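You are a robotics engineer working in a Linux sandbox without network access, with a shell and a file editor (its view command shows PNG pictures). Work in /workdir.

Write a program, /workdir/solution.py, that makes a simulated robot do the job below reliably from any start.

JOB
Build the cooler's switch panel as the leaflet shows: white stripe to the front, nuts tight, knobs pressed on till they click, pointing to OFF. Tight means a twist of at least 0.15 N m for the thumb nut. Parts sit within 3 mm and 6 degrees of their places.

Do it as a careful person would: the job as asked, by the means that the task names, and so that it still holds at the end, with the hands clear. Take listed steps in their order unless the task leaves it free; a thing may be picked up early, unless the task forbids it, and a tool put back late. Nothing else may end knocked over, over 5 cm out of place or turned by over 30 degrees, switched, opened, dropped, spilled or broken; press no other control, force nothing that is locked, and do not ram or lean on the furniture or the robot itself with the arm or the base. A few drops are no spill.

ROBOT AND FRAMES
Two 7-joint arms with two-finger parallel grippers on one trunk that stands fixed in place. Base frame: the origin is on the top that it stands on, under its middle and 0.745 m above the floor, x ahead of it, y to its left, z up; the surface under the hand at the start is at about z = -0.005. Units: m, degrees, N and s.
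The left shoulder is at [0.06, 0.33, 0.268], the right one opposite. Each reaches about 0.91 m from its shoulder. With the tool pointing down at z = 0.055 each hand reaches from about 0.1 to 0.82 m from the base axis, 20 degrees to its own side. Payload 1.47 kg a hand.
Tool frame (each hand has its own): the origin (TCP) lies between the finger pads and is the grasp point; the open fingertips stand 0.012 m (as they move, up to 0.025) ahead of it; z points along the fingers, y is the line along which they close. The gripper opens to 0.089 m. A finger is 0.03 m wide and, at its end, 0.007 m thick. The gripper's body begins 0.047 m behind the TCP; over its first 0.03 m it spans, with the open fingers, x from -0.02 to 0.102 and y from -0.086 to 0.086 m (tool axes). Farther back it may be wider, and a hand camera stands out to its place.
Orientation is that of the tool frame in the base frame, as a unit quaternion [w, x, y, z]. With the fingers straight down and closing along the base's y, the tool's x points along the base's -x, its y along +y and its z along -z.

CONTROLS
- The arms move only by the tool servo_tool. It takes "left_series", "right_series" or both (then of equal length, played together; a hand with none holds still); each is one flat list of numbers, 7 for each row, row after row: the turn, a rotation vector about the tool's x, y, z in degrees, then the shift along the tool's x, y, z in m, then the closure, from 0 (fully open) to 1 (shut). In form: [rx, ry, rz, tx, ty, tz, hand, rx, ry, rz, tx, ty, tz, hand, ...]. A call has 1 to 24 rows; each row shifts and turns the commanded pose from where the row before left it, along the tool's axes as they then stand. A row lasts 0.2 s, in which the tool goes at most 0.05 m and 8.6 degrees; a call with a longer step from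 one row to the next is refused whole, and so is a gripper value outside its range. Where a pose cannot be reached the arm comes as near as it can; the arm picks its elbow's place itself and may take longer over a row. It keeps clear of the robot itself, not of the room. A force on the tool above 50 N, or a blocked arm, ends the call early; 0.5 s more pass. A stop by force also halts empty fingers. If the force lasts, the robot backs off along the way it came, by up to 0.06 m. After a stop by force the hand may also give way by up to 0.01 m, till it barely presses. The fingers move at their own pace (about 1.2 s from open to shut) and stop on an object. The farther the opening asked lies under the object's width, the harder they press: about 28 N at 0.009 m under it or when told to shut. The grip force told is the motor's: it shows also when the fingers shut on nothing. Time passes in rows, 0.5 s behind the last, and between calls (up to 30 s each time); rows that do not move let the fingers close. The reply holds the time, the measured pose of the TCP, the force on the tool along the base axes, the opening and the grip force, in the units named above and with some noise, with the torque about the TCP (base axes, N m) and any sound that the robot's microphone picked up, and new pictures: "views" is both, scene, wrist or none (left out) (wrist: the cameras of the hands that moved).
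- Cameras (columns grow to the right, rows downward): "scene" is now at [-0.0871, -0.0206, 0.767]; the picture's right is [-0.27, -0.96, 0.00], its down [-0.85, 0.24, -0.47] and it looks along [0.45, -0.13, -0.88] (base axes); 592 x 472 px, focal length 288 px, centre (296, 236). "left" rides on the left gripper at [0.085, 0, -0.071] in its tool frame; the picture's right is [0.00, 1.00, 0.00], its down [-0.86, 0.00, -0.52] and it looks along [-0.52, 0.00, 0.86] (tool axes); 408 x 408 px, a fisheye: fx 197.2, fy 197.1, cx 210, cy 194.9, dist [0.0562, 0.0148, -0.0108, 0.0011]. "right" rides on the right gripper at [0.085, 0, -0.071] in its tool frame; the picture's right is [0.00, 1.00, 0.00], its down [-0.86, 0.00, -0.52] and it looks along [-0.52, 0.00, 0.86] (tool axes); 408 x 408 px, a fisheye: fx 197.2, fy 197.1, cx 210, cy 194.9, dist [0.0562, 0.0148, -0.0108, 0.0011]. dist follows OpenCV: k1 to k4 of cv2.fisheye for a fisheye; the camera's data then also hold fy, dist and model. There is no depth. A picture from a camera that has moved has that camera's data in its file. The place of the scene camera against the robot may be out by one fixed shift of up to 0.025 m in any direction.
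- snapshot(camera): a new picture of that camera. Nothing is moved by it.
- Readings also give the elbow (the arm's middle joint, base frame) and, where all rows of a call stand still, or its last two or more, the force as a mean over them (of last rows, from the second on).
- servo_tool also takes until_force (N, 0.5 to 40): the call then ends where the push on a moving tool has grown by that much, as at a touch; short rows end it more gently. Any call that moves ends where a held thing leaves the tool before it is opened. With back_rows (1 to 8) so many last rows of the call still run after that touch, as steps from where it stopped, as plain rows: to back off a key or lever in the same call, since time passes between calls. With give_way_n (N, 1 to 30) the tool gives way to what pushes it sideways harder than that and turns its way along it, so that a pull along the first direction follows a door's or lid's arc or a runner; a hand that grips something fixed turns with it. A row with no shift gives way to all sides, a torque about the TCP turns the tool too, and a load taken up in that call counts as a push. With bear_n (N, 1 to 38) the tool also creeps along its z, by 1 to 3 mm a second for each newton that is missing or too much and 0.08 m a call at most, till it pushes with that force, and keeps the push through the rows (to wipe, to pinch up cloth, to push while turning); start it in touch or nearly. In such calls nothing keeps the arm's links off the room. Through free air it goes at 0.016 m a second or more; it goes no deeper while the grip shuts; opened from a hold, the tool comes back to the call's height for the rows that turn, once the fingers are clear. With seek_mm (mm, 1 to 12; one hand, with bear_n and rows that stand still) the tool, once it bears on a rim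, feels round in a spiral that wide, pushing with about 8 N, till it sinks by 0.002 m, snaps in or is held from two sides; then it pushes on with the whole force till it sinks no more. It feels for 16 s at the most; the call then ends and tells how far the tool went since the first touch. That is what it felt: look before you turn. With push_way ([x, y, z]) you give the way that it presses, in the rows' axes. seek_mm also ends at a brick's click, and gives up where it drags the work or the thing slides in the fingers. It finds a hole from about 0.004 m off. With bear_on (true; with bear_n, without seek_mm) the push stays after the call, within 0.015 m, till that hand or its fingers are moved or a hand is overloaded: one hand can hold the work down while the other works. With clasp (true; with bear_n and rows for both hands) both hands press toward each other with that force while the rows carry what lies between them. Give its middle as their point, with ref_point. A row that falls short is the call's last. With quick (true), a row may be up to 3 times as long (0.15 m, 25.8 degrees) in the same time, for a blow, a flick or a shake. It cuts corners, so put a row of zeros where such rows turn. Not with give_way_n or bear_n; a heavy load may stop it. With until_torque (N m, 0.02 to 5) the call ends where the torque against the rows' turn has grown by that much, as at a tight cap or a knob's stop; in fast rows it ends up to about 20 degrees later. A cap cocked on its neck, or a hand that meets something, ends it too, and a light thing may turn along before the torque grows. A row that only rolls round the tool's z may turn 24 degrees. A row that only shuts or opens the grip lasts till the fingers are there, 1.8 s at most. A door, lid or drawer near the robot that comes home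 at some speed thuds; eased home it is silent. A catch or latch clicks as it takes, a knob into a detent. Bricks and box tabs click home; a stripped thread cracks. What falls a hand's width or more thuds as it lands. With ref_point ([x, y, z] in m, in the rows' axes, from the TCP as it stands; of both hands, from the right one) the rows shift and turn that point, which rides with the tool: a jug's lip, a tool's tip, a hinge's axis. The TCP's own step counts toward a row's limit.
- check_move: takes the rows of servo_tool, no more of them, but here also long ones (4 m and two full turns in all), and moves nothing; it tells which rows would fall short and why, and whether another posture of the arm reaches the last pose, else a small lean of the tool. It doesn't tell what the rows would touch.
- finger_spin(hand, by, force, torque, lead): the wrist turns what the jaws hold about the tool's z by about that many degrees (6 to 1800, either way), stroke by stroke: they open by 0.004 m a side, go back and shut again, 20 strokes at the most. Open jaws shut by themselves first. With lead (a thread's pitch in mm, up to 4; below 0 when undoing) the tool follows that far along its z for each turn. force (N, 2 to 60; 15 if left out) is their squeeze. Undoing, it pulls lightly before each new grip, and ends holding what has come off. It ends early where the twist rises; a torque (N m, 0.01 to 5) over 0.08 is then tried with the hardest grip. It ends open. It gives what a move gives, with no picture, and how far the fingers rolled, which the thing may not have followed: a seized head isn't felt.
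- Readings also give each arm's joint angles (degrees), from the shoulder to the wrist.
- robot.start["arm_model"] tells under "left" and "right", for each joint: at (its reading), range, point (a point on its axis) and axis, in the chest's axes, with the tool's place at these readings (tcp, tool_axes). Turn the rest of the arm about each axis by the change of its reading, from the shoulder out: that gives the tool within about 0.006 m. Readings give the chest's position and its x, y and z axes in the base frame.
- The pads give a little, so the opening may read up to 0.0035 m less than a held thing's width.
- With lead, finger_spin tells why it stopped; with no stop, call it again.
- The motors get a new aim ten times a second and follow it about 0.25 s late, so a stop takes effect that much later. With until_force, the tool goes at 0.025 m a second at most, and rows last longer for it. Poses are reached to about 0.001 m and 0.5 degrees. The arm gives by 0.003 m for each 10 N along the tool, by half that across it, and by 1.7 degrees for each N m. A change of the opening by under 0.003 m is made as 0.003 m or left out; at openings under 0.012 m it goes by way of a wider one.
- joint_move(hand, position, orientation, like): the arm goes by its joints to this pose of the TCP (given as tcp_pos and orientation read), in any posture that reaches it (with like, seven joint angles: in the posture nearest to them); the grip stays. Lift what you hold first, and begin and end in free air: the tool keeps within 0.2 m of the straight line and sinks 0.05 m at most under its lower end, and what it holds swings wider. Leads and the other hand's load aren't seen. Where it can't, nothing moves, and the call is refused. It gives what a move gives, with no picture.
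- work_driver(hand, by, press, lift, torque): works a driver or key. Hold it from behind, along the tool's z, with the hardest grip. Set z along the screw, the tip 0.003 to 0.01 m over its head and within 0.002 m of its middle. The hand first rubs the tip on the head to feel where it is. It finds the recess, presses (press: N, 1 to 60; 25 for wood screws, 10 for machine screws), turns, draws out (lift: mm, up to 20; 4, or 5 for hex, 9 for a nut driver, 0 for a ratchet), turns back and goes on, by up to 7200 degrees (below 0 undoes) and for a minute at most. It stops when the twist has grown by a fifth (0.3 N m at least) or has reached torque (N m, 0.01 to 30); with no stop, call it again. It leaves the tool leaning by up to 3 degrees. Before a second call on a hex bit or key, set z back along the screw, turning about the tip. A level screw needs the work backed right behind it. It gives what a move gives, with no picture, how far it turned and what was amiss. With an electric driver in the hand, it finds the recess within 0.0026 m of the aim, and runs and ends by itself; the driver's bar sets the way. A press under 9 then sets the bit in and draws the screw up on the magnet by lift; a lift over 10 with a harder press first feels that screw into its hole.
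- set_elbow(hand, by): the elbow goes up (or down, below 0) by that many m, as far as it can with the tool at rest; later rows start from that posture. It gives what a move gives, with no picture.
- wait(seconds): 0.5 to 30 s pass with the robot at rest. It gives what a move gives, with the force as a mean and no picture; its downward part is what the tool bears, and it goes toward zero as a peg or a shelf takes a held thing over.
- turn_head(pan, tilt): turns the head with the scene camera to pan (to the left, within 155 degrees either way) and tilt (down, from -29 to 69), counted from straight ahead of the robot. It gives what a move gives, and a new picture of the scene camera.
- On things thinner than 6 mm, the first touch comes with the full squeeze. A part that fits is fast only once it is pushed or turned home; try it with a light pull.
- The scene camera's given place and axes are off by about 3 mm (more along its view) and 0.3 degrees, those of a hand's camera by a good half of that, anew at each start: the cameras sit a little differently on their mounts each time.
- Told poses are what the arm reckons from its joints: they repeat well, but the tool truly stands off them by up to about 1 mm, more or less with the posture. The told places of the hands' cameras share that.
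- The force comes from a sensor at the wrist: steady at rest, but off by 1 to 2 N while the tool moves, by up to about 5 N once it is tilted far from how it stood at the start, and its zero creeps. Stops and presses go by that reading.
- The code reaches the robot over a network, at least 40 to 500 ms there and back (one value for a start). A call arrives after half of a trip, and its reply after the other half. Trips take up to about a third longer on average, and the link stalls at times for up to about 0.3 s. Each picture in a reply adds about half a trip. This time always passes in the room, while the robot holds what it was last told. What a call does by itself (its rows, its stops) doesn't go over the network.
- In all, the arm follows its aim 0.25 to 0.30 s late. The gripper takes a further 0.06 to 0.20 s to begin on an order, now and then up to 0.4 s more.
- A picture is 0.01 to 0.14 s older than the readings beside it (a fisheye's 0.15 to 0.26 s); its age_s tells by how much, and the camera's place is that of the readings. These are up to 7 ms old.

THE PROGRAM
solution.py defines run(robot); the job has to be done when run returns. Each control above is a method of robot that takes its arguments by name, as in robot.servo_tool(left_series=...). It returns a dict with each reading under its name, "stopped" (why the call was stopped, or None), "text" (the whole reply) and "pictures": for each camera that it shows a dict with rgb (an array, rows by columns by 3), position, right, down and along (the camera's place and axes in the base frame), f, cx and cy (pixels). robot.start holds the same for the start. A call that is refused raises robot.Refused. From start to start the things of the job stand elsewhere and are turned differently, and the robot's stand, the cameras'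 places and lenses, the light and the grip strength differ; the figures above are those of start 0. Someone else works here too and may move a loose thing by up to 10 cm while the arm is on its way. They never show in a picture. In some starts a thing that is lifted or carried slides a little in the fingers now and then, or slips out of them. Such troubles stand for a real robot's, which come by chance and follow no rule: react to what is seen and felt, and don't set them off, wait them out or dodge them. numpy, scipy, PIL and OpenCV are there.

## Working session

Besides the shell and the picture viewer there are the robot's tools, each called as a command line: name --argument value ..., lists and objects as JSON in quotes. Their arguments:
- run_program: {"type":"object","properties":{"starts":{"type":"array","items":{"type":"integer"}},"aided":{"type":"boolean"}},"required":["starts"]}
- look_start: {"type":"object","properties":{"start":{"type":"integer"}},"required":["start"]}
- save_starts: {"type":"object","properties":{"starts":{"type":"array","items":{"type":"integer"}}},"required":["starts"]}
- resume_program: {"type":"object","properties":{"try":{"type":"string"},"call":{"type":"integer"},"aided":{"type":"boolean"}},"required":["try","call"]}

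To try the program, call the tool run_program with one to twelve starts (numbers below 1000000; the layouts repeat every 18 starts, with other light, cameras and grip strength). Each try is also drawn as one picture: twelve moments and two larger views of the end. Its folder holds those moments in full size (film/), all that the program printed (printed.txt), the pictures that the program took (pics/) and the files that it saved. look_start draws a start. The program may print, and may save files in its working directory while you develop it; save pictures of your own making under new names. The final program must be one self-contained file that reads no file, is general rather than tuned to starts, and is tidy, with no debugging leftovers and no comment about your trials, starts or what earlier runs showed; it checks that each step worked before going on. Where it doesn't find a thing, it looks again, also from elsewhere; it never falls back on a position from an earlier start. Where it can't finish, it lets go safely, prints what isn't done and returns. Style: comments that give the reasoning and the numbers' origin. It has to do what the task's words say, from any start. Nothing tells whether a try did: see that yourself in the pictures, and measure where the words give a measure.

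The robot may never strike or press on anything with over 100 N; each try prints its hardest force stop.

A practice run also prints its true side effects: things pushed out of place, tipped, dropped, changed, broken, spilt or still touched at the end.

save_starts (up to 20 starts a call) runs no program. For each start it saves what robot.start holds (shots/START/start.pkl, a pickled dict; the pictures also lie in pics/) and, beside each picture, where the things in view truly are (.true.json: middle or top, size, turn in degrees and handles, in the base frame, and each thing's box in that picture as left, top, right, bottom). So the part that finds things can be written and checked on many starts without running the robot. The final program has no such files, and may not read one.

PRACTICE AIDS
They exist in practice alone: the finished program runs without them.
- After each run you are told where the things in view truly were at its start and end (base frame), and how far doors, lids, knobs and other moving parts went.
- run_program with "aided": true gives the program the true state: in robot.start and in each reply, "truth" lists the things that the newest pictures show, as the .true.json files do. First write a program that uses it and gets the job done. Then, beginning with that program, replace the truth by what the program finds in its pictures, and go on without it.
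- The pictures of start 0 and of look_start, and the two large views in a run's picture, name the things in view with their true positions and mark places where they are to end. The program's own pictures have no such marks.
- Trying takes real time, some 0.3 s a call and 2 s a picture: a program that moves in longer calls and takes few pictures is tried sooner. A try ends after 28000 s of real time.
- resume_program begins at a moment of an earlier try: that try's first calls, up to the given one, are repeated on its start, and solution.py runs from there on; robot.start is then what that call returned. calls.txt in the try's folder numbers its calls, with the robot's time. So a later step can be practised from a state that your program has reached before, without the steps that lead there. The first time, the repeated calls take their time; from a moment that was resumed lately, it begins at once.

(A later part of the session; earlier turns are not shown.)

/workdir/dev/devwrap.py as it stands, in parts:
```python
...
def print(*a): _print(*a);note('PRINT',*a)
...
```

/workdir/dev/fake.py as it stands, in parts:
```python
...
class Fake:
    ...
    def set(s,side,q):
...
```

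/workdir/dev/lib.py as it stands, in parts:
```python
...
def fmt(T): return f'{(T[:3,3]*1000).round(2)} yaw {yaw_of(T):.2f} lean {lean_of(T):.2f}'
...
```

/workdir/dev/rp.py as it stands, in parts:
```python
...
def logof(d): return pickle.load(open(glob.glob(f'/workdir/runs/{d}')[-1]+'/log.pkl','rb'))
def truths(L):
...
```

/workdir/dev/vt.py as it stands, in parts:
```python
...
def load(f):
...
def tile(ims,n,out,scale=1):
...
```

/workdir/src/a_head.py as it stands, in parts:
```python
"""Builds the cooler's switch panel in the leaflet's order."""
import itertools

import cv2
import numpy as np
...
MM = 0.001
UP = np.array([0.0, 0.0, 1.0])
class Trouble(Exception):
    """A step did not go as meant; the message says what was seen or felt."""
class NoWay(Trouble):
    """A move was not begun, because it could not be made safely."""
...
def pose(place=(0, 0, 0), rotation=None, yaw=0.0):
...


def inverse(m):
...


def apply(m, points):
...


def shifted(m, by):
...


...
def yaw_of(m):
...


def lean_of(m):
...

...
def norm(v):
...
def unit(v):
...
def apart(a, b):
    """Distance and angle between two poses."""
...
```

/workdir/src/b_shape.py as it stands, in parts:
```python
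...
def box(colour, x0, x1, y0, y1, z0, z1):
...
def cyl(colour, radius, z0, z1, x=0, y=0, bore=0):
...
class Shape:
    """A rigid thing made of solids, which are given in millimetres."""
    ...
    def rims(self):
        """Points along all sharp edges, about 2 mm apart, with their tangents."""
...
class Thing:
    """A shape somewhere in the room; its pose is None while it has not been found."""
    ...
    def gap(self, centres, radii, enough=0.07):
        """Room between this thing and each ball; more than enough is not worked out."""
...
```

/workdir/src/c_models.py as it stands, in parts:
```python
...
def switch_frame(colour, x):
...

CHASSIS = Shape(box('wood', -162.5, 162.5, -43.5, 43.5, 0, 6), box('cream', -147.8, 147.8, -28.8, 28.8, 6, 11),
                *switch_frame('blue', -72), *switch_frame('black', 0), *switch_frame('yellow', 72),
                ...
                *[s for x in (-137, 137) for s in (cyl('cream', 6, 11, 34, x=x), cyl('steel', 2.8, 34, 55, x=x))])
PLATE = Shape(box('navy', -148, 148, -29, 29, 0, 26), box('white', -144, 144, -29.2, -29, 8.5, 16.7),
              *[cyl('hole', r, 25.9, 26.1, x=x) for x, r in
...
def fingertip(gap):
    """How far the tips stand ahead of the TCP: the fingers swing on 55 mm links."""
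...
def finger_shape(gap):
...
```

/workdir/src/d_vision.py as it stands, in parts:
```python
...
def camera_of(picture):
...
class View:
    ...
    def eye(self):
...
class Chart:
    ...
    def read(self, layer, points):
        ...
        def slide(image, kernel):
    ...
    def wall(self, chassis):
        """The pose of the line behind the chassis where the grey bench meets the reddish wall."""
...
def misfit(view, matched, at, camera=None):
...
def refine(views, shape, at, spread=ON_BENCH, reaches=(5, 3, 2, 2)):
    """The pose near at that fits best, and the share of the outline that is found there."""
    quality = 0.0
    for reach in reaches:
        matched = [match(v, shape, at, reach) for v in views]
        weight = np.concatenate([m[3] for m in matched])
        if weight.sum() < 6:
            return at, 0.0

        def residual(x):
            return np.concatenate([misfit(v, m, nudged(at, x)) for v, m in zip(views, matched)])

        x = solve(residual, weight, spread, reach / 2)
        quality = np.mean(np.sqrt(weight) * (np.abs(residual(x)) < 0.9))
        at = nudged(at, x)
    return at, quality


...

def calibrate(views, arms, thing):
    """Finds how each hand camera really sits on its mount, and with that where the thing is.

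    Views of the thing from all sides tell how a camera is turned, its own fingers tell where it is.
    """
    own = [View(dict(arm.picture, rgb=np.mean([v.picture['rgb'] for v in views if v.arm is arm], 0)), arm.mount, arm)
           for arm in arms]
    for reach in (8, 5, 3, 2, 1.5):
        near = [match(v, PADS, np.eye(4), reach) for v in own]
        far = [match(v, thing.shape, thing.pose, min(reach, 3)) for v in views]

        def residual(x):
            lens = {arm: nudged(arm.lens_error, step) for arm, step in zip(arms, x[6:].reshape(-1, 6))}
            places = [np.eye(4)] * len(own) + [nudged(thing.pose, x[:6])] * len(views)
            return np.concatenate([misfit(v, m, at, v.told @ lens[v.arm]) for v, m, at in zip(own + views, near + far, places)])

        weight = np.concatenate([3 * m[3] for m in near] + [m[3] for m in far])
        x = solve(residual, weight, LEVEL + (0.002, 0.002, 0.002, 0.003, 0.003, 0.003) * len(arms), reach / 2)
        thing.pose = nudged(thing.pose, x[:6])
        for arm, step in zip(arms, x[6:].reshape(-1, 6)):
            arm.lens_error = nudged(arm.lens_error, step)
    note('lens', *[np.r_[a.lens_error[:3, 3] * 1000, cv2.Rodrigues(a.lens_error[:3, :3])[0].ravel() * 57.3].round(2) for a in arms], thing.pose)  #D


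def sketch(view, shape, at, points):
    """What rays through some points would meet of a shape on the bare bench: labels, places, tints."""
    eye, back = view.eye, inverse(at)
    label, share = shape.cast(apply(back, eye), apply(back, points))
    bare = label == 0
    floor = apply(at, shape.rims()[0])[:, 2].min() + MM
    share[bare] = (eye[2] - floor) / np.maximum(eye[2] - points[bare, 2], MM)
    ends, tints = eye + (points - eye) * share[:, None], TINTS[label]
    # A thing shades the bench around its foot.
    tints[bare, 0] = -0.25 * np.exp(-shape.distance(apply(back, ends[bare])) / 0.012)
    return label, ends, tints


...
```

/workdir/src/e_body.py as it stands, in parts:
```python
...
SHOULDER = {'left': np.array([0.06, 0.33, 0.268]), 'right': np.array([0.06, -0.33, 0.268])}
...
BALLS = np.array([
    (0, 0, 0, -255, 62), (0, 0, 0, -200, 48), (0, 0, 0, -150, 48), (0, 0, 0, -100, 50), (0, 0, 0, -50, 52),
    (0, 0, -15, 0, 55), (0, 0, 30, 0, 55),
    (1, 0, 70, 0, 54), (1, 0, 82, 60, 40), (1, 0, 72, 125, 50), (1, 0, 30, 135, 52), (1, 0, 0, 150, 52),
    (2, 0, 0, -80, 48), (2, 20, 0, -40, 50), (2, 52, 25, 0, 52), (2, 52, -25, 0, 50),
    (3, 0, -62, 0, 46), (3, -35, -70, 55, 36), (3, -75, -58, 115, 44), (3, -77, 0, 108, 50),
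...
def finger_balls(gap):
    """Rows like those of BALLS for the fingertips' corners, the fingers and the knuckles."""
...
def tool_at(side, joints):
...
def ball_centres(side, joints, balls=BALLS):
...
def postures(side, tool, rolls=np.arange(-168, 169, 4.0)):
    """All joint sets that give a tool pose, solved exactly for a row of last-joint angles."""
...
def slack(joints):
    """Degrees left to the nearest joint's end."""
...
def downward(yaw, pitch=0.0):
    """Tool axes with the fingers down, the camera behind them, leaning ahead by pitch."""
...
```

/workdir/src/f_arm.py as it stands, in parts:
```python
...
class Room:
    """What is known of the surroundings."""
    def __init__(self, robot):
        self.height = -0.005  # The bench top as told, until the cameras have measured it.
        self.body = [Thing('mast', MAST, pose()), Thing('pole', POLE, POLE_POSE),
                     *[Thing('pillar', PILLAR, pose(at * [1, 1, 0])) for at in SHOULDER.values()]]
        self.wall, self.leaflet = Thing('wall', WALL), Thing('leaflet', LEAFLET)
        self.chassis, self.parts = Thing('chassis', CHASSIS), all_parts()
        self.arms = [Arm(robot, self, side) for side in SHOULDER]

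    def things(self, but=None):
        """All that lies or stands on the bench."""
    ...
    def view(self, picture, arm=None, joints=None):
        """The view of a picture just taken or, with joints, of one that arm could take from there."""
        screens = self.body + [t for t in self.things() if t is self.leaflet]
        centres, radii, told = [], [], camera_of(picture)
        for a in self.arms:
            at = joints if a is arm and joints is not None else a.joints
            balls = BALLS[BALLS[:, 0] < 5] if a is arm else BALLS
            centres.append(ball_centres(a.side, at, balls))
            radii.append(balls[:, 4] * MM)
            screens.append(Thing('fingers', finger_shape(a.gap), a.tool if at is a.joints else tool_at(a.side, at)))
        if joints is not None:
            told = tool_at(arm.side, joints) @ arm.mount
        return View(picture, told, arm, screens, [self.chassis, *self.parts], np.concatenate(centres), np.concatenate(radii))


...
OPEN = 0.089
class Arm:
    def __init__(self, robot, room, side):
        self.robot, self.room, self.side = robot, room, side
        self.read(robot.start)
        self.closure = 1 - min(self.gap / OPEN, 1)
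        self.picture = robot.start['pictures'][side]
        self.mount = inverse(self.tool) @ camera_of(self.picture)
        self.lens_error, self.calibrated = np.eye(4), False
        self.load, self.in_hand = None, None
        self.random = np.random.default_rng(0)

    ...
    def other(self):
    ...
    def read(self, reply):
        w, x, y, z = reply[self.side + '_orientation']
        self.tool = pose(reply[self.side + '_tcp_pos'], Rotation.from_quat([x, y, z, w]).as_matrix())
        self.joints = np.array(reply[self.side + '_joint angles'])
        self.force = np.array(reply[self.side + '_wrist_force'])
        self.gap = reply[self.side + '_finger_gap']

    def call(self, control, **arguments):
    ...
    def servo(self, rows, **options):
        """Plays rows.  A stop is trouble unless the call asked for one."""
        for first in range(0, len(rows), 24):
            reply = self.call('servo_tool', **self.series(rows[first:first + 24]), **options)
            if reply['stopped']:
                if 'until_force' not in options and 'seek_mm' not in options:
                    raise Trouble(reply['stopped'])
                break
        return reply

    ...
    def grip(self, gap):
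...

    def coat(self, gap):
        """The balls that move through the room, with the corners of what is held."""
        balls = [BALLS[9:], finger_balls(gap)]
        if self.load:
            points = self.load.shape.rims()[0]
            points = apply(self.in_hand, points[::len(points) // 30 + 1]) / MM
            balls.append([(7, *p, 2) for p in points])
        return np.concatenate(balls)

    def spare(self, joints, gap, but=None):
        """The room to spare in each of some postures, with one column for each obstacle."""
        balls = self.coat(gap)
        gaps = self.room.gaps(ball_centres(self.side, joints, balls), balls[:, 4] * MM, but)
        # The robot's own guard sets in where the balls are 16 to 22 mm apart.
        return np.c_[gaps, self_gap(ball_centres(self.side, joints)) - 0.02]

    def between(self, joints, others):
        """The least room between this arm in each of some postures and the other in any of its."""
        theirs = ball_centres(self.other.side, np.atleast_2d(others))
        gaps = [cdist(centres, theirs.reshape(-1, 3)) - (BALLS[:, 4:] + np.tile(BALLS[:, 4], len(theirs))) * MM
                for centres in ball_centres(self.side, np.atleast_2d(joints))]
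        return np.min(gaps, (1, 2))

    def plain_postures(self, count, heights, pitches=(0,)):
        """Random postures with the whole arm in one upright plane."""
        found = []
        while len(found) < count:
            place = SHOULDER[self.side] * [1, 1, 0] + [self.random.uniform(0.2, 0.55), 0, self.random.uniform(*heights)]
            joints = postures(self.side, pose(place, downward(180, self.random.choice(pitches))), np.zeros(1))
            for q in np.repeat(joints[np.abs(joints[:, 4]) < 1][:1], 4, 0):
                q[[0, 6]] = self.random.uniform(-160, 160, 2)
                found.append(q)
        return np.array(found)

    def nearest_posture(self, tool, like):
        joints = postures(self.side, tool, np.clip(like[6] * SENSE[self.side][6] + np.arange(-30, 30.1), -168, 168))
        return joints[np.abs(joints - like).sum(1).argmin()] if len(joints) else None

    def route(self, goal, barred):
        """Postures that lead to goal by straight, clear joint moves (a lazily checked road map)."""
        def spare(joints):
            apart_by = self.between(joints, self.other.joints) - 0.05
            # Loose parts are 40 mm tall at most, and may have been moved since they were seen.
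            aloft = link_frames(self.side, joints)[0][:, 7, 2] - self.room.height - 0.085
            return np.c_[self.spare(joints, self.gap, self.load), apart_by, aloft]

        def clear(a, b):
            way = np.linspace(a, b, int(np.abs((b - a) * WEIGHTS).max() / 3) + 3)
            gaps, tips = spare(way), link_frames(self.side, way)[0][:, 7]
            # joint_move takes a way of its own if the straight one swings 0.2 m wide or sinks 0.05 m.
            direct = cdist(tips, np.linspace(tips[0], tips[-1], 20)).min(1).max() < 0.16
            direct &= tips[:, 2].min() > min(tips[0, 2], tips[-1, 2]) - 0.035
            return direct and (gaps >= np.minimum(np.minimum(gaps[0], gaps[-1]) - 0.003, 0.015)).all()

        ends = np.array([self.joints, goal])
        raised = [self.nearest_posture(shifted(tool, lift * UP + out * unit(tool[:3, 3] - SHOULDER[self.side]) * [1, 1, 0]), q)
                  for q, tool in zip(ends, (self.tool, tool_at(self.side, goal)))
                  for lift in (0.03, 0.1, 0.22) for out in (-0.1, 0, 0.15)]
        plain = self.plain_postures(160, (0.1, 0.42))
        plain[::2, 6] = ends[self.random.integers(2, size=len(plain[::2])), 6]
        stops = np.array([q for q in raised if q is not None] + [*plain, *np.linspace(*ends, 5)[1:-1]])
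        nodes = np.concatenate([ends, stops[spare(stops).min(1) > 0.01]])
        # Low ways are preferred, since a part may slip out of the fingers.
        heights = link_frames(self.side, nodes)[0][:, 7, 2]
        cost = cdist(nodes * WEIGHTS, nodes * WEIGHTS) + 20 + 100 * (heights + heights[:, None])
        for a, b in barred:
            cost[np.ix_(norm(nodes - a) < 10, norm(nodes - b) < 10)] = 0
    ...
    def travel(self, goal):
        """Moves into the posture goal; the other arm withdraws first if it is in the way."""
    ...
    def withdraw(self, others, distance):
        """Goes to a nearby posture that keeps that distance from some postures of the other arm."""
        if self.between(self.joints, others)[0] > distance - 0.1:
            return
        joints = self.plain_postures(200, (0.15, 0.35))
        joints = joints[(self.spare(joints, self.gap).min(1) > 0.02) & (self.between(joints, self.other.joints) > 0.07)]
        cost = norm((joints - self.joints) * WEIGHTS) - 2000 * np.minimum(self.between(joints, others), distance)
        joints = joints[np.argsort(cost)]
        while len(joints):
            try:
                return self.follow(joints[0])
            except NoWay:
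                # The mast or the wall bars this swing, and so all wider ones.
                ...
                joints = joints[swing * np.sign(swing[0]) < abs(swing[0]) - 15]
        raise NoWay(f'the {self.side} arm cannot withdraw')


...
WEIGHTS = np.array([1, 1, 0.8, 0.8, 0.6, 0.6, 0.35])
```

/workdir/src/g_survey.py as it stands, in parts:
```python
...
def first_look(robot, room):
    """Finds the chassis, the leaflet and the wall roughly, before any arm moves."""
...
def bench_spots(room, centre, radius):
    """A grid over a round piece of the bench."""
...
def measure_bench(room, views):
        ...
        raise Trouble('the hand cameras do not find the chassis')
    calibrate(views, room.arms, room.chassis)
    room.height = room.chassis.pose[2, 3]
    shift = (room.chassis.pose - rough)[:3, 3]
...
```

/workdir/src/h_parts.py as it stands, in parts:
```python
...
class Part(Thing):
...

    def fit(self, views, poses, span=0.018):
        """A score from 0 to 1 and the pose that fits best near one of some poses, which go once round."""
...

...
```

```bash
cd /workdir && python - <<'E'
import re
def sub(f,a,b):
    s=open(f).read();assert s.count(a)==1,(f,a,s.count(a));open(f,'w').write(s.replace(a,b))
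sub('src/a_head.py','import itertools\n','import itertools\nfrom collections import namedtuple\n')
f='src/f_arm.py'
sub(f,"        self.closure = 1 - min(self.gap / OPEN, 1)\n","        self.closure = 0.0\n")
sub(f,"        self.lens_error, self.calibrated = np.eye(4), False\n","        self.lens_error = np.eye(4)\n")
sub(f,"""        self.force = np.array(reply[self.side + '_wrist_force'])
""","""        self.force = np.array(reply[self.side + '_wrist_force'])
        self.twist = reply[self.side + '_torque'][2]
""")
sub(f,"""            screens.append(Thing('fingers', finger_shape(a.gap), a.tool if at is a.joints else tool_at(a.side, at)))
""","""            screens.append(Thing('fingers', finger_shape(a.gap), a.tool if at is a.joints else tool_at(a.side, at)))
            if a.load:
                screens.append(Thing(a.load.name, a.load.shape, a.load.pose))
                neighbours.remove(a.load)
""")
sub(f,"""        centres, radii, told = [], [], camera_of(picture)
""","""        neighbours = [self.chassis, *self.parts]
        centres, radii, told = [], [], camera_of(picture)
""")
sub(f,"screens, [self.chassis, *self.parts], np","screens, neighbours, np")
sub(f,"if 'until_force' not in options and 'seek_mm' not in options:","if not {'until_force', 'until_torque', 'seek_mm'} & set(options):")
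s=open(f).read()
a=s.index("    def coat(self, gap):");b=s.index("        # The robot's own guard sets in")
s=s[:a]+'''    def spare(self, joints, gap, work=None):
        """The room to spare in each of some postures, with one column for each obstacle.

        The part that is worked on counts neither as an obstacle nor as a load.
        """
        balls = [BALLS[9:], finger_balls(gap)]
        if self.load and not work:
            points = self.load.shape.rims()[0]
            balls.append([(7, *p, 2) for p in apply(self.in_hand, points[::len(points) // 60 + 1]) / MM])
        balls = np.concatenate(balls)
        gaps = self.room.gaps(ball_centres(self.side, joints, balls), balls[:, 4] * MM, work or self.load)
'''+s[b:]
s=s.replace("self.spare(joints, self.gap, self.load), apart_by","self.spare(joints, self.gap), apart_by").replace("self.room.height - 0.085","self.room.height - 0.09")
s=s.replace("""        self.arms = [Arm(robot""","""        self.mishaps = []  # The arm and the tool pose of each step that went wrong.
        self.arms = [Arm(robot""")
open(f,'w').write(s)
f='src/c_models.py'
s=open(f).read()
a=s.index("CHASSIS = Shape(");b=s.index("PLATE = Shape")
s=s[:a]+'''SEATS = (box('cream', -147.8, 147.8, -28.8, 28.8, 6, 11),
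         *switch_frame('blue', -72), *switch_frame('black', 0), *switch_frame('yellow', 72),
         cyl('red', 11.4, 11, 17.3, x=-36, bore=8.5), cyl('green', 12.4, 11, 17.3, x=36, bore=9.5),
         box('cream', -122, -98, -21, 21, 11, 19), box('cream', 102, 118, -18, 18, 11, 23),
         *[s for x in (-137, 137) for s in (cyl('cream', 6, 11, 34, x=x), cyl('steel', 2.8, 34, 55, x=x))])
CHASSIS_IN_JIG = Shape(box('wood', -162.5, 162.5, -43.5, 43.5, 0, 6), *SEATS)
# The chassis has 2 mm of play in its jig, so the jig's own outline is left out of fine measures.
CHASSIS = Shape(box('any', -163, 163, -44, 44, 0, 5.9), box('wood', -160, 160, -41, 41, 0, 6), *SEATS)
'''+s[b:]
open(f,'w').write(s)
s=open('src/g_survey.py').read()
s=s.replace('CHASSIS','CHASSIS_IN_JIG').replace("    calibrate(views, room.arms, room.chassis)\n","    room.chassis.pose = calibrate(views, room.arms, room.chassis.shape, room.chassis.pose)\n    room.chassis.shape = CHASSIS\n")
open('src/g_survey.py','w').write(s)
sub('src/f_arm.py',"Thing('chassis', CHASSIS)","Thing('chassis', CHASSIS_IN_JIG)")
s=open('src/d_vision.py').read()
a=s.index("def calibrate(");b=s.index("def sketch(")
c=s[a:b].replace("arms, thing)","arms, shape, at)").replace("thing.shape","shape").replace("for v, m, at in zip(own","for v, m, p in zip(own").replace("misfit(v, m, at, v.told","misfit(v, m, p, v.told").replace("thing.pose","at").rstrip()+"\n    return at\n\n\n"
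open('src/d_vision.py','w').write(s[:a].rstrip()+"\n\n\n"+c+s[b:])
E
cat > src/i_plan.py <<'E'


# ----------------------------------------------------------------------------
# Planning: which hand takes a part, how, and whether it has to be set down on the way
# ----------------------------------------------------------------------------

# hold is the tool's pose in the part's frame; joints are those of the hand hovering over it.
Grasp = namedtuple('Grasp', 'price arm hold width opening joints')
Plan = namedtuple('Plan', 'price grasp goal joints final')
LET_GO = 8 * MM  # How far the fingers open past a part to release it.


def hover_over(room, tool):
    """The pose back along the fingers from which a held part clears the 55 mm studs."""
    return tool @ pose([0, 0, max(room.height + 0.12 - tool[2, 3], 0.06) / tool[2, 2]])


class Planner:
    """Prices the ways of moving one part.  A price counts roughly in degrees of wrist travel."""

    def __init__(self, room, part):
        self.room, self.part, self.known = room, part, {}

    def reach(self, arm, tool, gap):
        """The price of working at a tool pose and the posture for hovering over it, or None."""
        key = (arm, gap, *np.round(tool, 4).flat)
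        if key not in self.known:
            self.known[key] = self.work_out(arm, tool, gap)
        return self.known[key]

    def work_out(self, arm, tool, gap):
        hover = hover_over(self.room, tool)
        joints = postures(arm.side, tool)
        if not len(joints):
            return None
        balls = np.concatenate([BALLS[BALLS[:, 0] == 7], finger_balls(gap)])
        centres = np.array([apply(m, balls[:, 1:4] * MM) for m in np.linspace(tool, hover, 5)])
        gaps = self.room.gaps(centres, balls[:, 4] * MM, self.part).min(0)
        if gaps.min() < 0:
            return None
        fixed = 4000 * np.clip(0.01 - gaps[1:], 0, None).sum()
        for culprit, at in self.room.mishaps:
            distance, angle = apart(at, tool)
            fixed += (culprit is arm and distance < 0.08) * (50 + 150 * (angle < 20))
        # Plain postures are best: the arm in one plane, off its joints' ends and before the mast.
        price = np.abs(joints) @ [0, 0, 0.6, 0, 1, 0, 0.1] + 4 * np.clip(25 - slack(joints), 0, None) + 100 * (joints[:, 0] > 100)
        for batch in np.array_split(np.argsort(price), len(joints) // 24 + 1):
            spare = arm.spare(joints[batch], gap, self.part)
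            prices = fixed + price[batch] + 1500 * np.clip(0.02 - spare[:, -6:], 0, None).sum(1)
            for k in [k for k in np.argsort(prices) if spare[k].min() >= 0][:3]:
                high = arm.slid_posture(joints[batch[k]], hover, gap, self.part)
                if high is not None:
                    return prices[k], high
        return None

    def grasps(self, at, pitches):
        """All ways to take the part where it stands at a pose, the cheapest first."""
        found = []
        for arm, (price, hold, width) in itertools.product(self.room.arms, self.part.holds(pitches)):
            for extra, opening in ((0, width + 2 * LET_GO), (40, width + LET_GO)):
                way = self.reach(arm, at @ hold, opening)
                if way:
                    found.append(Grasp(price + extra + way[0], arm, hold, width, opening, way[1]))
                    break
        return sorted(found, key=lambda grasp: grasp.price)

    def carry(self, grasps, goals, final):
        """The cheapest plan that takes the part to one of some poses in one go, or None."""
        plans = []
        for grasp, goal in itertools.product(grasps, goals):
            way = self.reach(grasp.arm, goal @ grasp.hold, grasp.width + LET_GO)
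            if way:
                swing = norm((way[1] - grasp.joints) * WEIGHTS)
                plans.append(Plan(grasp.price + way[0] + 0.2 * swing, grasp, goal, way[1], final))
        return min(plans, key=lambda plan: plan.price, default=None)

    def resting_places(self):
        """Lists of poses at free spots of the bench, first those that suit both arms."""
        room, shape = self.room, self.part.shape
        spots = bench_spots(room, room.chassis.middle, 0.5)
        spots = spots[room.bench.find_simplex(spots[:, :2]) >= 0] * [1, 1, 0] + room.height * UP
        obstacles = room.body + room.things(self.part)
        free = np.min([thing.gap(spots + 0.01 * UP, 0, 0.2) for thing in obstacles], 0)
        stretch = [np.abs(norm((spots - at)[:, :2]) - 0.42) for at in SHOULDER.values()]
        price = np.max(stretch, 0) + np.min(stretch, 0) - 4 * np.minimum(free, 0.1)
        rim = shape.rims()[0][::4]
        for _ in range(8):
            spot = spots[price.argmin()]
            price[norm(spots - spot) < 0.1] += 1
            poses = [pose(spot, yaw=yaw_of(room.chassis.pose) + yaw) for yaw in range(0, 360, 30)]
            yield [at for at in poses if min(thing.gap(apply(at, rim), 0).min() for thing in obstacles) > 0.025]

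    def plan(self, seat):
        """The next move on the part's way to its seat."""
        seats = [seat @ pose(yaw=yaw) for yaw in range(0, 360, self.part.period)]
        grasps = self.grasps(self.part.pose, (0,))
        plans = [self.carry(grasps, seats, True)]
        if not plans[0] or plans[0].price > 300:
            if not grasps or grasps[0].price > 150:
                grasps = self.grasps(self.part.pose, (0, 15, -15, 30, -30, 45, -45))
            grasps = [g for arm in self.room.arms for g in [g for g in grasps if g.arm is arm][:3]]
            for poses in self.resting_places():
                for at in poses[:self.part.period // 30]:
                    first = self.carry(grasps, poses if self.part.period == 30 else [at], False)
                    second = first and self.carry(self.grasps(at, (0,)), seats, True)
                    if second:
                        plans.append(first._replace(price=first.price + second.price + 150))
                if len(plans) > 3:
                    break
        if not any(plans):
            raise Trouble(f'no hand can bring the {self.part.name} to its seat')
        return min(filter(None, plans), key=lambda plan: plan.price)
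E
python - <<'E'
def sub(f,a,b):
    s=open(f).read();assert s.count(a)==1,(f,a,s.count(a));open(f,'w').write(s.replace(a,b))
sub('/workdir/src/f_arm.py','''    def route(self, goal, barred):''','''    def slid_posture(self, start, tool, gap, work=None):
        """The posture in which a short straight move from start ends, or None if it is not clear and smooth."""
        joints = self.nearest_posture(tool, start)
        if joints is None or np.abs(joints - start).max() > 45:
            return None
        return joints if self.spare(np.linspace(start, joints, 4)[1:], gap, work).min() >= 0 else None

    def route(self, goal, barred):''')
sub('/workdir/src/h_parts.py','''    def fit(self, views''','''    def holds(self, pitches):
        """The price, the tool's pose in the part's frame and the part's width for each way to hold it."""
        for pitch, (yaw, width), tip, offset in itertools.product(pitches, self.widths.items(), self.tips, self.offsets):
            price = 3 * abs(pitch) + 30 * self.tips.index(tip) + 2 * abs(offset)
            # A leaning finger, 30 mm wide, dips one corner.
            dip, axes = abs(np.sin(np.radians(pitch))), downward(yaw, pitch)
            tips = np.array([offset, 0, max(tip + 6 * dip, 3 + 15 * dip)]) * MM
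            yield price, pose(tips - fingertip(width * MM) * axes[:, 2], axes), width * MM

    def fit(self, views''')
E
cat > dev/t12.py <<'E'
from fake import *
import lib,sys
from rp import truths,logof,replay
from multiprocessing import Pool
lib.note=lambda *a:None
PL=[('yellow',72,11),('black',0,11),('blue',-72,11),('fuse',36,11),('pilot',-36,11),('capac',-110,11),('face',0,11),('thumb',-137,37),('thumb',137,37),('pointer',-72,38),('pointer',0,38),('pointer',72,38)]
def one(n):
    rb=Fake(n);room=Room(rb);first_look(rb,room)
    tr=truths(logof(f'01[01]_start{n}')) if n not in (4,12) else truths([(0,0,{'truth':things(n)})])
    for a in room.arms: a.slide(shifted(a.tool,max(0.35-a.tool[2,3],0.001)*UP),0.04)
    room.chassis.pose=[t for t in tr if 'chassis' in t['name']][0]['T'];room.height=room.chassis.pose[2,3]
    for p in room.parts:
        c=[t for t in tr if t['name']==p.name]
        if c: p.pose=c[0]['T'];tr=[t for t in tr if t is not c[0]]
    room.bench=Delaunay([t.pose[:2,3] for t in room.body+room.things()])
    out=[];t0=time.time()
    for p,(nm,x,z) in zip(room.parts,PL):
        if p.pose is None: out.append(nm[:3]+'?');continue
        seat=room.chassis.pose@pose([x*MM,0,z*MM]);s=nm[:3]+':'
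        for k in range(6):
            t=time.time()
            try: pl=Planner(room,p).plan(seat)
            except Trouble as e: s+='FAIL';break
            g=pl.grasp;a=g.arm;s+=f'{a.side[0].upper()}{pl.price:.0f}'+(f'p{180-lean_of(g.hold):.0f}' if lean_of(g.hold)<179 else '')+'f'*int(abs(g.joints[4])>90)+'F'*int(abs(pl.joints[4])>90)+(f'({time.time()-t:.0f}s)' if time.time()-t>3 else '')
            old=p.pose
            try:
                tool=p.pose@g.hold;a.grip(g.opening);a.travel(g.joints);a.grip(g.width);a.load,a.in_hand=p,inverse(g.hold);tool=pl.goal@g.hold;a.travel(pl.joints);a.load=None;p.pose=pl.goal
            except NoWay as e:
                s+='!'+('2' if a.load else '1');a.load=None;p.pose=old;room.mishaps.append((a,tool));continue
            if pl.final:break
            s+='>'
        p.pose=seat;out.append(s)
    print(n,f'{time.time()-t0:.0f}s m{rb.moves}',' '.join(out),flush=True)
with Pool(2) as P: P.map(one,[int(a) for a in sys.argv[1:]] or range(18),1)
E
cd dev && timeout 560 python t12.py
```

```text
0 19s m34 yel:L68 bla:L88 blu:L50 fus:L128 pil:L68 cap:R114!1L153 fac:L9 thu:R106 thu:R35 poi:R98 poi:R77 poi:R54
5 11s m42 yel:L60 bla:R101 blu:L83 fus:L73 pil:L82 cap:L46 fac:L11 thu:R112 thu:R94 poi:R128 poi:R85 poi:R62
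4 23s m45 yel:L62 bla:R94!1R152 blu:R110 fus:R99 pil:L63 cap:L77 fac:L13 thu:R100 thu:R40 poi:R106 poi:R80 poi:R55
9 15s m44 yel:L320f bla:L233 blu:L230 fus:L314 pil:L275 cap:L195 fac:R82 thu:L124 thu:R36 poi:R87 poi:R275p15>R42 poi:R149multiprocessing.pool.RemoteTraceback: 
"""
Traceback (most recent call last):
  File "/workdir/dev/t12.py", line 27, in one
    tool=p.pose@g.hold;a.grip(g.opening);a.travel(g.joints);a.grip(g.width);a.load,a.in_hand=p,inverse(g.hold);tool=pl.goal@g.hold;a.travel(pl.joints);a.load=None;p.pose=pl.goal
                                         ~~~~~~~~^^^^^^^^^^
  File "/workdir/src/f_arm.py", line 251, in travel
    self.other.withdraw(way, 0.2)
    ~~~~~~~~~~~~~~~~~~~^^^^^^^^^^
  File "/workdir/src/f_arm.py", line 263, in withdraw
    cost = norm((joints - self.joints) * WEIGHTS) - 2000 * np.minimum(self.between(joints, others), distance)
                                                                      ~~~~~~~~~~~~^^^^^^^^^^^^^^^^
  File "/workdir/src/f_arm.py", line 156, in between
    return np.min(gaps, (1, 2))
           ~~~~~~^^^^^^^^^^^^^^
numpy.exceptions.AxisError: axis 1 is out of bounds for array of dimension 1
"""

The above exception was the direct cause of the following exception:

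Traceback (most recent call last):
  File "/workdir/dev/t12.py", line 34, in <module>
    with Pool(2) as P: P.map(one,[int(a) for a in sys.argv[1:]] or range(18),1)
                       ~~~~~^^^^^^^^^^^^^^^^^^^^^^^^^^^^^^^^^^^^^^^^^^^^^^^^^^^
numpy.exceptions.AxisError: axis 1 is out of bounds for array of dimension 1
```

```bash
cd /workdir && python - <<'E'
def sub(f,a,b):
    s=open(f).read();assert s.count(a)==1,(f,a,s.count(a));open(f,'w').write(s.replace(a,b))
f='src/f_arm.py'
s=open(f).read()
a=s.index("        theirs = ball_centres(self.other.side");b=s.index("    def plain_postures")
s=s[:a]+'''        balls = BALLS[5:]  # The pillars stand still, and count as part of the room.
        theirs = ball_centres(self.other.side, np.atleast_2d(others), balls)
        radii = (balls[:, 4:] + np.tile(balls[:, 4], len(theirs))) * MM
        return np.array([(cdist(centres, theirs.reshape(-1, 3)) - radii).min()
                         for centres in ball_centres(self.side, np.atleast_2d(joints), balls)])

'''+s[b:]
open(f,'w').write(s)
sub(f,"""        joints = joints[(self.spare(joints, self.gap).min(1) > 0.02) & (self.between(joints, self.other.joints) > 0.07)]
        cost = norm((joints - self.joints) * WEIGHTS) - 2000 * np.minimum(self.between(joints, others), distance)
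""","""        joints = np.array([self.joints, *joints[self.spare(joints, self.gap).min(1) > 0.02]])
        cost = norm((joints - self.joints) * WEIGHTS) - 2000 * np.minimum(self.between(joints, others), distance)
""")
sub(f,"""        while len(joints):
            try:""","""        while len(joints) and (joints[0] != self.joints).any():
            try:""")
sub(f,"""        raise NoWay(f'the {self.side} arm cannot withdraw')
""","")
E
cd dev && timeout 560 python t12.py
```

```text
1 14s m68 yel:L351p15>R46 bla:L296F blu:L310F fus:L254>R71 pil:L269>R83 cap:L613p30>L257F fac:L302F thu:L244 thu:R37 poi:L288F poi:R44 poi:R80
0 14s m30 yel:L68 bla:L88 blu:L50 fus:L128 pil:L68 cap:R114!1L153 fac:L9 thu:R106 thu:R35 poi:R98 poi:R77 poi:R54
2 8s m34 yel:R83 bla:L335p30>L70 blu:L50 fus:R149 pil:L59 cap:L79 fac:L12 thu:R100 thu:R49 poi:R85 poi:R63 poi:R56
3 15s m39 yel:R114 bla:L51 blu:L58 fus:L73 pil:R115!1R171 cap:L77 fac:L17 thu:R100 thu:R45 poi:R96 poi:R64 poi:R51
4 12s m38 yel:L62 bla:R94!1R152 blu:R110 fus:R99 pil:L63 cap:L77 fac:L13 thu:R100 thu:R40 poi:R106 poi:R80 poi:R55
5 8s m38 yel:L60 bla:R101 blu:L83 fus:L73 pil:L82 cap:L46 fac:L11 thu:R112 thu:R94 poi:R128 poi:R85 poi:R62
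6 17s m35 yel:L108 bla:L82 blu:L59 fus:L115 pil:L78 cap:L66 fac:R65 thu:L55 thu:R80 poi:R54 poi:R56 poi:L294p15>R45
8 14s m65 yel:L84 bla:R322p15>L80 blu:L56 fus:L439p15>L125 pil:L63 cap:L83 fac:L118 thu:R252F thu:R295F poi:R323p15>L48 poi:R282>L64 poi:R239>L64
9 10s m42 yel:L320f bla:L233 blu:L230 fus:L314 pil:L275 cap:L195 fac:R82 thu:L124 thu:R36 poi:R87 poi:R275p15>R42 poi:R149
7 47s m37 yel:L52 bla:R505p45!1L514p45!1R579p45!1L619p30!1R654p45!1R706p30!1 blu:L146 fus:L64 pil:R413p15>R124 cap:L67 fac:L18 thu:R89 thu:R50 poi:R111 poi:R92 poi:R76
10 11s m40 yel:L110 bla:L105 blu:L60 fus:L310p15>R87 pil:L99 cap:L124 fac:L68 thu:L97 thu:R92 poi:R221>L49 poi:R52 poi:R42
12 10s m35 yel:L51 bla:L93 blu:R55 fus:R95 pil:R76 cap:R44 fac:L15 thu:R91 thu:R283 poi:L108 poi:L61 poi:L257p15>L34
11 18s m42 yel:R216 bla:R62 blu:L57 fus:L84 pil:R289p15>L69 cap:L39 fac:L15 thu:R85 thu:R46 poi:R76 poi:R54 poi:R50
13 9s m52 yel:L429>R255F bla:L103 blu:L80 fus:L68 pil:R274>L72 cap:L34 fac:L122 thu:R127 thu:R203 poi:R370p15>L49 poi:R276F poi:R258F
15 10s m39 yel:R58 bla:R305p15>R41 blu:R64 fus:R68 pil:L238 cap:R57 fac:R32 thu:R85 thu:L44 poi:L66 poi:L67 poi:L53
14 19s m39 yel:L56 bla:R124!1R175!1R233 blu:L46 fus:L136 pil:L81 cap:L366p15>L89 fac:L21 thu:R105 thu:R47 poi:R120 poi:R103 poi:R78
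16 9s m34 yel:L99 bla:L87 blu:L74 fus:L114 pil:L103 cap:L59 fac:L65 thu:L90 thu:R70 poi:R213>L48 poi:R44 poi:L179
17 10s m49 yel:R433F bla:L87 blu:L39 fus:L76 pil:L59 cap:L39 fac:L51 thu:R229 thu:R241F poi:R322p15>L59 poi:R254>L45 poi:R266F
```

```bash
cd /workdir/dev && cat > t13.py <<'E'
from fake import *
import lib,sys
from rp import truths,logof,replay
lib.note=lambda *a:None
def setup(n):
    rb=Fake(n);room=Room(rb);first_look(rb,room)
    tr=truths(logof(f'01[01]_start{n}')) if n not in (4,12) else truths([(0,0,{'truth':things(n)})])
    for a in room.arms: a.slide(shifted(a.tool,max(0.35-a.tool[2,3],0.001)*UP),0.04)
    room.chassis.pose=[t for t in tr if 'chassis' in t['name']][0]['T'];room.height=room.chassis.pose[2,3]
    for p in room.parts:
        c=[t for t in tr if t['name']==p.name]
        if c: p.pose=c[0]['T'];tr=[t for t in tr if t is not c[0]]
    room.bench=Delaunay([t.pose[:2,3] for t in room.body+room.things()]);return room
if __name__=='__main__':
  for n,i,pit in ((7,1,(0,15,30,45,-30,-45)),(14,1,(0,))):
    room=setup(n);p=room.parts[i];print(n,fmt(p.pose),fmt(room.wall.pose))
    for g in Planner(room,p).grasps(p.pose,pit)[:4]:
        a=g.arm;a.grip(g.opening);print(a.side,round(g.price),g.joints.round(),(tool_at(a.side,g.joints)[:3,2:].T).ravel().round(2),a.spare(g.joints[None],g.opening)[0,-6:])
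        for lift,out in ((0.03,-0.1),(0.1,-0.1),(0.1,0)):
            tool=tool_at(a.side,g.joints);q=a.nearest_posture(shifted(tool, lift * UP + out * unit(tool[:3, 3] - SHOULDER[a.side]) * [1, 1, 0]), g.joints)
            if q is not None: print('    ',q.round(),a.spare(q[None],g.opening)[0,-6:])
E
python t13.py
```

```text
7 [-108.   22.   -6.] yaw -180.00 lean 0.00 [606.54 150.9   -5.  ] yaw -44.00 lean 0.00
right 185 [ 84.  55.  35.  66. -10. 108.  28.] [ 0.   -0.71 -0.71 -0.11  0.13  0.11] [0.0546 0.0451 0.0285 0.0465 0.28   0.2132]
     [75. 32. 35. 98. -2. 98. 23.] [-0.0065  0.0066  0.0789  0.0643  0.3279  0.1797]
     [ 75.  27.  35.  93.   1. 107.  23.] [ 0.0629 -0.0083  0.0719  0.0673  0.3279  0.1885]
     [ 86.  51.  37.  56.  -7. 121.  30.] [0.0895 0.0473 0.0797 0.0494 0.2775 0.2175]
left 219 [ 13. -42. 123. 106.   3.  83. -48.] [ 0.71  0.   -0.71 -0.21  0.02  0.11] [0.0623 0.0736 0.0564 0.2726 0.2203 0.1493]
     [ 41. -34. 101. 126.   3.  81. -48.] [0.039  0.0709 0.0621 0.2969 0.1726 0.093 ]
     [ 50. -38.  88. 122.   3.  91. -55.] [0.0708 0.0818 0.0594 0.2969 0.16   0.1034]
     [ 15. -32. 120. 100.  -5.  95. -48.] [0.1074 0.0701 0.0642 0.2726 0.2071 0.1592]
right 220 [  6. -46. 124.  99.   3.  83. -52.] [ 0.71 -0.   -0.71 -0.21  0.02  0.11] [0.0623 0.0716 0.2381 0.053  0.5933 0.1632]
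     [ 32. -38. 105. 121.   3.  81. -52.] [0.0209 0.0725 0.2638 0.0596 0.6067 0.1072]
     [ 39. -40.  93. 117.   3.  90. -59.] [0.0707 0.0703 0.2638 0.0575 0.6067 0.1155]
     [  6. -36. 124.  94.  -5.  95. -52.] [0.1074 0.0701 0.2381 0.061  0.5933 0.1737]
right 230 [  84.   55.   35.   66.  -10.  108. -152.] [-0.   -0.71 -0.71 -0.11  0.13  0.11] [0.0546 0.0451 0.0285 0.0465 0.28   0.2132]
     [  75.   32.   35.   98.   -2.   98. -157.] [-0.0065 -0.0077  0.086   0.0643  0.3279  0.1797]
     [  75.   27.   35.   93.    1.  107. -157.] [ 0.0629 -0.0136  0.0719  0.0673  0.3279  0.1885]
     [  86.   51.   37.   56.   -7.  121. -150.] [0.0895 0.0473 0.0797 0.0494 0.2775 0.2175]
14 [ 51.37 161.65   0.  ] yaw -156.00 lean 0.00 [661.94  68.07  -5.  ] yaw -49.00 lean 0.00
right 9 [ 86.  12.   5. 121.  -1.  47.  68.] [-0.   -0.   -1.    0.05  0.16  0.12] [0.0713 0.0677 0.0472 0.0702 0.2603 0.1483]
     [ 84.  -8.   7. 139.   1.  49.  66.] [0.0148 0.0168 0.1117 0.0718 0.3219 0.1123]
     [ 86. -14.   5. 132.   1.  61.  66.] [0.0721 0.0303 0.1119 0.0729 0.3219 0.1264]
     [ 91.   5.  -0. 113.   0.  63.  67.] [0.1019 0.0703 0.0476 0.0726 0.2603 0.1622]
right 11 [ 96.  12.  -5. 121.   1.  47. -24.] [-0.    0.   -1.    0.05  0.16  0.12] [0.0707 0.063  0.0163 0.0702 0.2998 0.1483]
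     [ 98.  -8.  -7. 139.  -1.  49. -22.] [0.0183 0.0013 0.0729 0.0718 0.3613 0.1123]
     [ 96. -13.  -4. 132.  -1.  61. -22.] [0.0726 0.0116 0.0824 0.0729 0.3613 0.1264]
     [ 91.   5.  -0. 113.   0.  63. -23.] [0.1062 0.0806 0.0344 0.0726 0.2998 0.1622]
right 14 [  86.   12.    5.  121.   -1.   47. -112.] [ 0.   -0.   -1.    0.05  0.16  0.12] [0.0713 0.0677 0.0472 0.0702 0.3091 0.1483]
     [  84.   -8.    7.  139.    1.   49. -114.] [ 0.0148 -0.0197  0.1117  0.0718  0.3706  0.1123]
     [  86.  -14.    5.  132.    1.   61. -114.] [ 0.0721 -0.0186  0.1119  0.0729  0.3706  0.1264]
     [  91.    5.   -0.  113.    0.   63. -113.] [0.1019 0.0703 0.0476 0.0726 0.3091 0.1622]
right 42 [ 96.  12.  -5. 121.   1.  47. 156.] [ 0.    0.   -1.    0.05  0.16  0.12] [0.0707 0.063  0.0538 0.0702 0.2998 0.1483]
     [ 98.  -8.  -7. 139.  -1.  49. 158.] [0.0183 0.0013 0.1194 0.0718 0.3613 0.1123]
     [ 96. -13.  -4. 132.  -1.  61. 158.] [0.0726 0.0116 0.1296 0.0729 0.3613 0.1264]
     [ 91.   5.  -0. 113.   0.  63. 157.] [0.1062 0.084  0.0701 0.0726 0.2998 0.1622]
```

```bash
cd /workdir/dev && cat > t14.py <<'E'
from t13 import *
import traceback
for n in (14,7):
    room=setup(n);p=room.parts[0];pl=Planner(room,p).plan(room.chassis.pose@pose([.072,0,.011]));pl.grasp.arm.travel(pl.joints)
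    p=room.parts[1];g=Planner(room,p).plan(room.chassis.pose@pose([0,0,.011])).grasp;a=g.arm;a.grip(g.opening)
    lib.note=lambda *x:print(*x)
    print(n,a.side,a.joints.round(),g.joints.round(),a.other.joints.round())
    try: a.travel(g.joints)
    except NoWay as e: print(traceback.format_exc()[-700:])
    lib.note=lambda *x:None
E
python t14.py
```

```text
14 right [-55. -25.  15. 120.   6.  84. 138.] [ 86.  12.   5. 121.  -1.  47.  68.] [62. 46.  3. 67. -2. 66. 16.]
move left [0.4407 0.1248 0.2821] [  28.   -9.   -0.  118.   -0.   71. -118.] off 0.0
move right [ 0.2341 -0.0415  0.1236] [ 59. -16.   0. 153.   0.  44. 104.] off 0.0
move right [0.0514 0.1617 0.12  ] [ 86.  12.   5. 121.  -1.  47.  68.] off 0.0
7 right [-57. -29.  21. 122.  10.  85. 142.] [ 84.  55.  35.  66. -10. 108.  28.] [62. 33.  2. 91. -1. 56. 20.]
move left [ 0.1756 -0.0643  0.3316] [ 74. -13.  -0. 114.  -0.  79.  19.] off 0.0
oute
    raise NoWay(f'the {self.side} arm has no clear way')
lib.NoWay: the right arm has no clear way

During handling of the above exception, another exception occurred:

Traceback (most recent call last):
  File "/workdir/dev/t14.py", line 8, in <module>
    try: a.travel(g.joints)
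         ~~~~~~~~^^^^^^^^^^
  File "/workdir/src/f_arm.py", line 256, in travel
    self.follow(goal)
    ~~~~~~~~~~~^^^^^^
  File "/workdir/src/f_arm.py", line 230, in follow
    for joints in self.route(goal, barred):
                  ~~~~~~~~~~^^^^^^^^^^^^^^
  File "/workdir/src/f_arm.py", line 224, in route
    raise NoWay(f'the {self.side} arm has no clear way')
lib.NoWay: the right arm has no clear way
```

```bash
cd /workdir && cat > dev/ed.py <<'E'
def sub(f,a,b):
    f='/workdir/src/'+f if '/' not in f else f
    s=open(f).read();assert s.count(a)==1,(f,a,s.count(a));open(f,'w').write(s.replace(a,b))
def cut(f,a,b,new):
    """replace from a up to (not including) b"""
    f='/workdir/src/'+f if '/' not in f else f
    s=open(f).read();i=s.index(a);j=s.index(b,i) if b else len(s);open(f,'w').write(s[:i]+new+s[j:])
E
cd dev && python - <<'E'
from ed import *
f='f_arm.py'
sub(f,"def plain_postures(self, count, heights, pitches=(0,)):","def plain_postures(self, count, heights, pitches=(0,), radii=(0.2, 0.55)):")
sub(f,"self.random.uniform(0.2, 0.55), 0,","self.random.uniform(*radii), 0,")
sub(f,"    def nearest_posture(",'''    def free_postures(self):
        """Postures to pass through or wait in: over the bench, and drawn up slim over the pillar."""
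        return np.r_[self.plain_postures(160, (0.12, 0.42)), self.plain_postures(80, (0.4, 0.62), radii=(0.12, 0.25))]

    def nearest_posture(''')
sub(f,"plain = self.plain_postures(160, (0.1, 0.42))","plain = self.free_postures()")
sub(f,"joints = self.plain_postures(200, (0.15, 0.35))","joints = self.free_postures()")
sub(f,"""        ends = np.array([self.joints, goal])
""","""        if self.between(goal, self.other.joints)[0] < 0.04:
            raise NoWay('the arms are in each other\\'s way')
        ends = np.array([self.joints, goal])
""")
E
timeout 560 python t12.py
```

```text
0 7s m34 yel:L68 bla:L88 blu:L50 fus:L128 pil:L68 cap:R114 fac:L9 thu:R106 thu:R35 poi:R98 poi:R77 poi:R54
1 11s m61 yel:L351p15>R46 bla:L296F blu:L310F fus:L254>R71 pil:L269>R83 cap:L613p30>L257F fac:L302F thu:L244 thu:R37 poi:L288F poi:R44 poi:R80
2 6s m34 yel:R83 bla:L335p30>L70 blu:L50 fus:R149 pil:L59 cap:L79 fac:L12 thu:R100 thu:R49 poi:R85 poi:R63 poi:R56
3 5s m36 yel:R114 bla:L51!1L113 blu:L58 fus:L123 pil:R115 cap:L77 fac:L17 thu:R100 thu:R45 poi:R96 poi:R64 poi:R51
4 5s m34 yel:L62 bla:R94 blu:R110 fus:R99 pil:L63 cap:L77 fac:L13 thu:R100 thu:R40 poi:R106 poi:R80 poi:R55
5 5s m36 yel:L60 bla:R101 blu:L83 fus:L73 pil:L82 cap:L46 fac:L11 thu:R112 thu:R94 poi:R128 poi:R85 poi:R62
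6 17s m38 yel:L108 bla:L82 blu:L59 fus:L115 pil:L78 cap:L66 fac:R65 thu:L55 thu:R80 poi:R54!1R146!1R214!1R268!1R324(3s)!1L365f(3s) poi:R56 poi:L294p15>R45
8 31s m74 yel:L84!2L136!2L323!2L384!2R402F bla:R615p15>R373F blu:L56 fus:L812p15!1L894p15!1R907p30>L497!2L639!2L725!2 pil:R358F cap:L83 fac:L168 thu:R252F thu:R295F poi:R323p15>L48!2L103 poi:R382F poi:R329F
9 10s m35 yel:L320f bla:L233 blu:L230 fus:L314 pil:L275 cap:L195 fac:R82 thu:L124 thu:R36 poi:R87 poi:R275p15>R42 poi:R149
10 8s m37 yel:L110 bla:L105 blu:L60 fus:L310p15>R87 pil:L99 cap:L124 fac:L68 thu:L97 thu:R92 poi:R221>L49 poi:R52 poi:R42
11 8s m35 yel:R216 bla:R62 blu:L57 fus:L84 pil:R289p15>L69 cap:L39 fac:L15 thu:R85 thu:R46 poi:R76 poi:R54 poi:R50
12 17s m41 yel:L51 bla:L93 blu:R55 fus:R95 pil:R76 cap:R44 fac:L15 thu:R91 thu:R283 poi:L108!1L308!1R375f poi:L61 poi:L257p15>L34
7 100s m43 yel:L52 bla:R505p45!1L514p45!2R579p45!1L619p30!2R654p45!1L684p30!2 blu:L146!1L346!1R380f!1L546!1R580f!1L734p30> fus:L215 pil:R413p15>R124 cap:L67 fac:L18 thu:R89 thu:R50 poi:R111 poi:R92 poi:R76
13 11s m50 yel:L429>R255F bla:L103 blu:L80 fus:L68 pil:R274>L72 cap:L34 fac:L122 thu:R127 thu:R203 poi:R370p15>L49 poi:R276F poi:R258F
14 13s m38 yel:L56 bla:R124 blu:L46!1L115!1L196!1L251!1L396!1R409p30> fus:L136 pil:L81 cap:L366p15>L89 fac:L21 thu:R105 thu:R47 poi:R120 poi:R103 poi:R78
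16 12s m36 yel:L99 bla:L87 blu:L74 fus:L114 pil:L103 cap:L59 fac:L65 thu:L90 thu:R70 poi:R213!1R269!1R319>L48 poi:R44!1L112 poi:L179
15 20s m37 yel:R58 bla:R305p15>R41 blu:R64 fus:R68 pil:L238 cap:R57!1R122!1L125 fac:R32 thu:L100 thu:L44 poi:L66 poi:L67 poi:L53
17 9s m49 yel:R433F bla:L87 blu:L39 fus:L76 pil:L59 cap:L39 fac:L51 thu:R229 thu:R241F poi:R322p15>L59 poi:R254>L45 poi:R266F
```

```bash
cd /workdir/dev && sed -i "s|s+='!'+('2' if a.load else '1');|q=pl.joints if a.load else g.joints;s+='!'+('2' if a.load else '1');V and print(n,nm,e,a.joints.round(),q.round(),a.other.joints.round(),a.between(q,a.other.joints).round(3),a.spare(np.array([a.joints,q]),a.gap)[:,-6:].min(1).round(3));|; s|^def one|V=len(sys.argv)>1\ndef one|" t12.py && timeout 560 python t12.py 6 8 12 14 15 16 | grep -v "yel:" | awk '!s[$1 $2]++' | cut -c1-230
```

```text
6 pointer the arms are in each other's way [ 68.  16.   1. 115.  -0.  49.  28.] [ 77.  24.   2. 104.  -1.  52. -16.] [ 12.  -5. -13. 142.  -2.  44.  42.] [0.038] [0.072 0.025]
8 yellow the arms are in each other's way [ 58.  12.   3. 122.  -1.  46.  48.] [80. 55. -1. 53.  1. 72. -4.] [-19. -39.   0. 100.   0. 118.  88.] [0.031] [0.07  0.009]
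8 fuse the arms are in each other's way [ 77.  23.   2. 107.  -1.  51.  -4.] [  93.   15.    3.  122.  -17.   31. -135.] [ 30.  -3.   0. 124.   0.  60.  88.] [-0.009] [0.044 0.032]
8 pointer the arms are in each other's way [ 85.  -0. -24. 138.  -0.  42.  83.] [ 80.  22.  -1. 106.   1.  51. -20.] [  5.  -3.   0. 106.   0.  76. -87.] [0.03] [0.073 0.021]
12 pointer the arms are in each other's way [  9. -30.   0. 116.   0.  94. -53.] [ 83.  30.  -4.  96.   2.  54. 104.] [112. -56.   0. 167.   0.  68.  69.] [0.023] [0.065 0.015]
14 blue the arms are in each other's way [ 90. -39.  -0.  92.  -0. 127. -87.] [ 84.  16.   2. 115.  -1.  49.  43.] [  22.  -31.    3.  164.    2.   46. -108.] [0.003] [0.058 0.03 ]
15 capac the right arm has no clear way [137. -25.   0. 156.   0.  48. -36.] [ 65.  39.  -4.  82.   3.  60. -48.] [ 98. -43.  -0. 103.  -0. 120.  52.] [0.131] [0.065 0.059]
16 pointer the arms are in each other's way [ 70.  19.  -4. 111.   2.  50. -12.] [ 87.  12.  -3. 122.   1.  46.  -7.] [ 20. -17.  -0. 127.  -0.  69.  12.] [0.027] [0.071 0.021]
```

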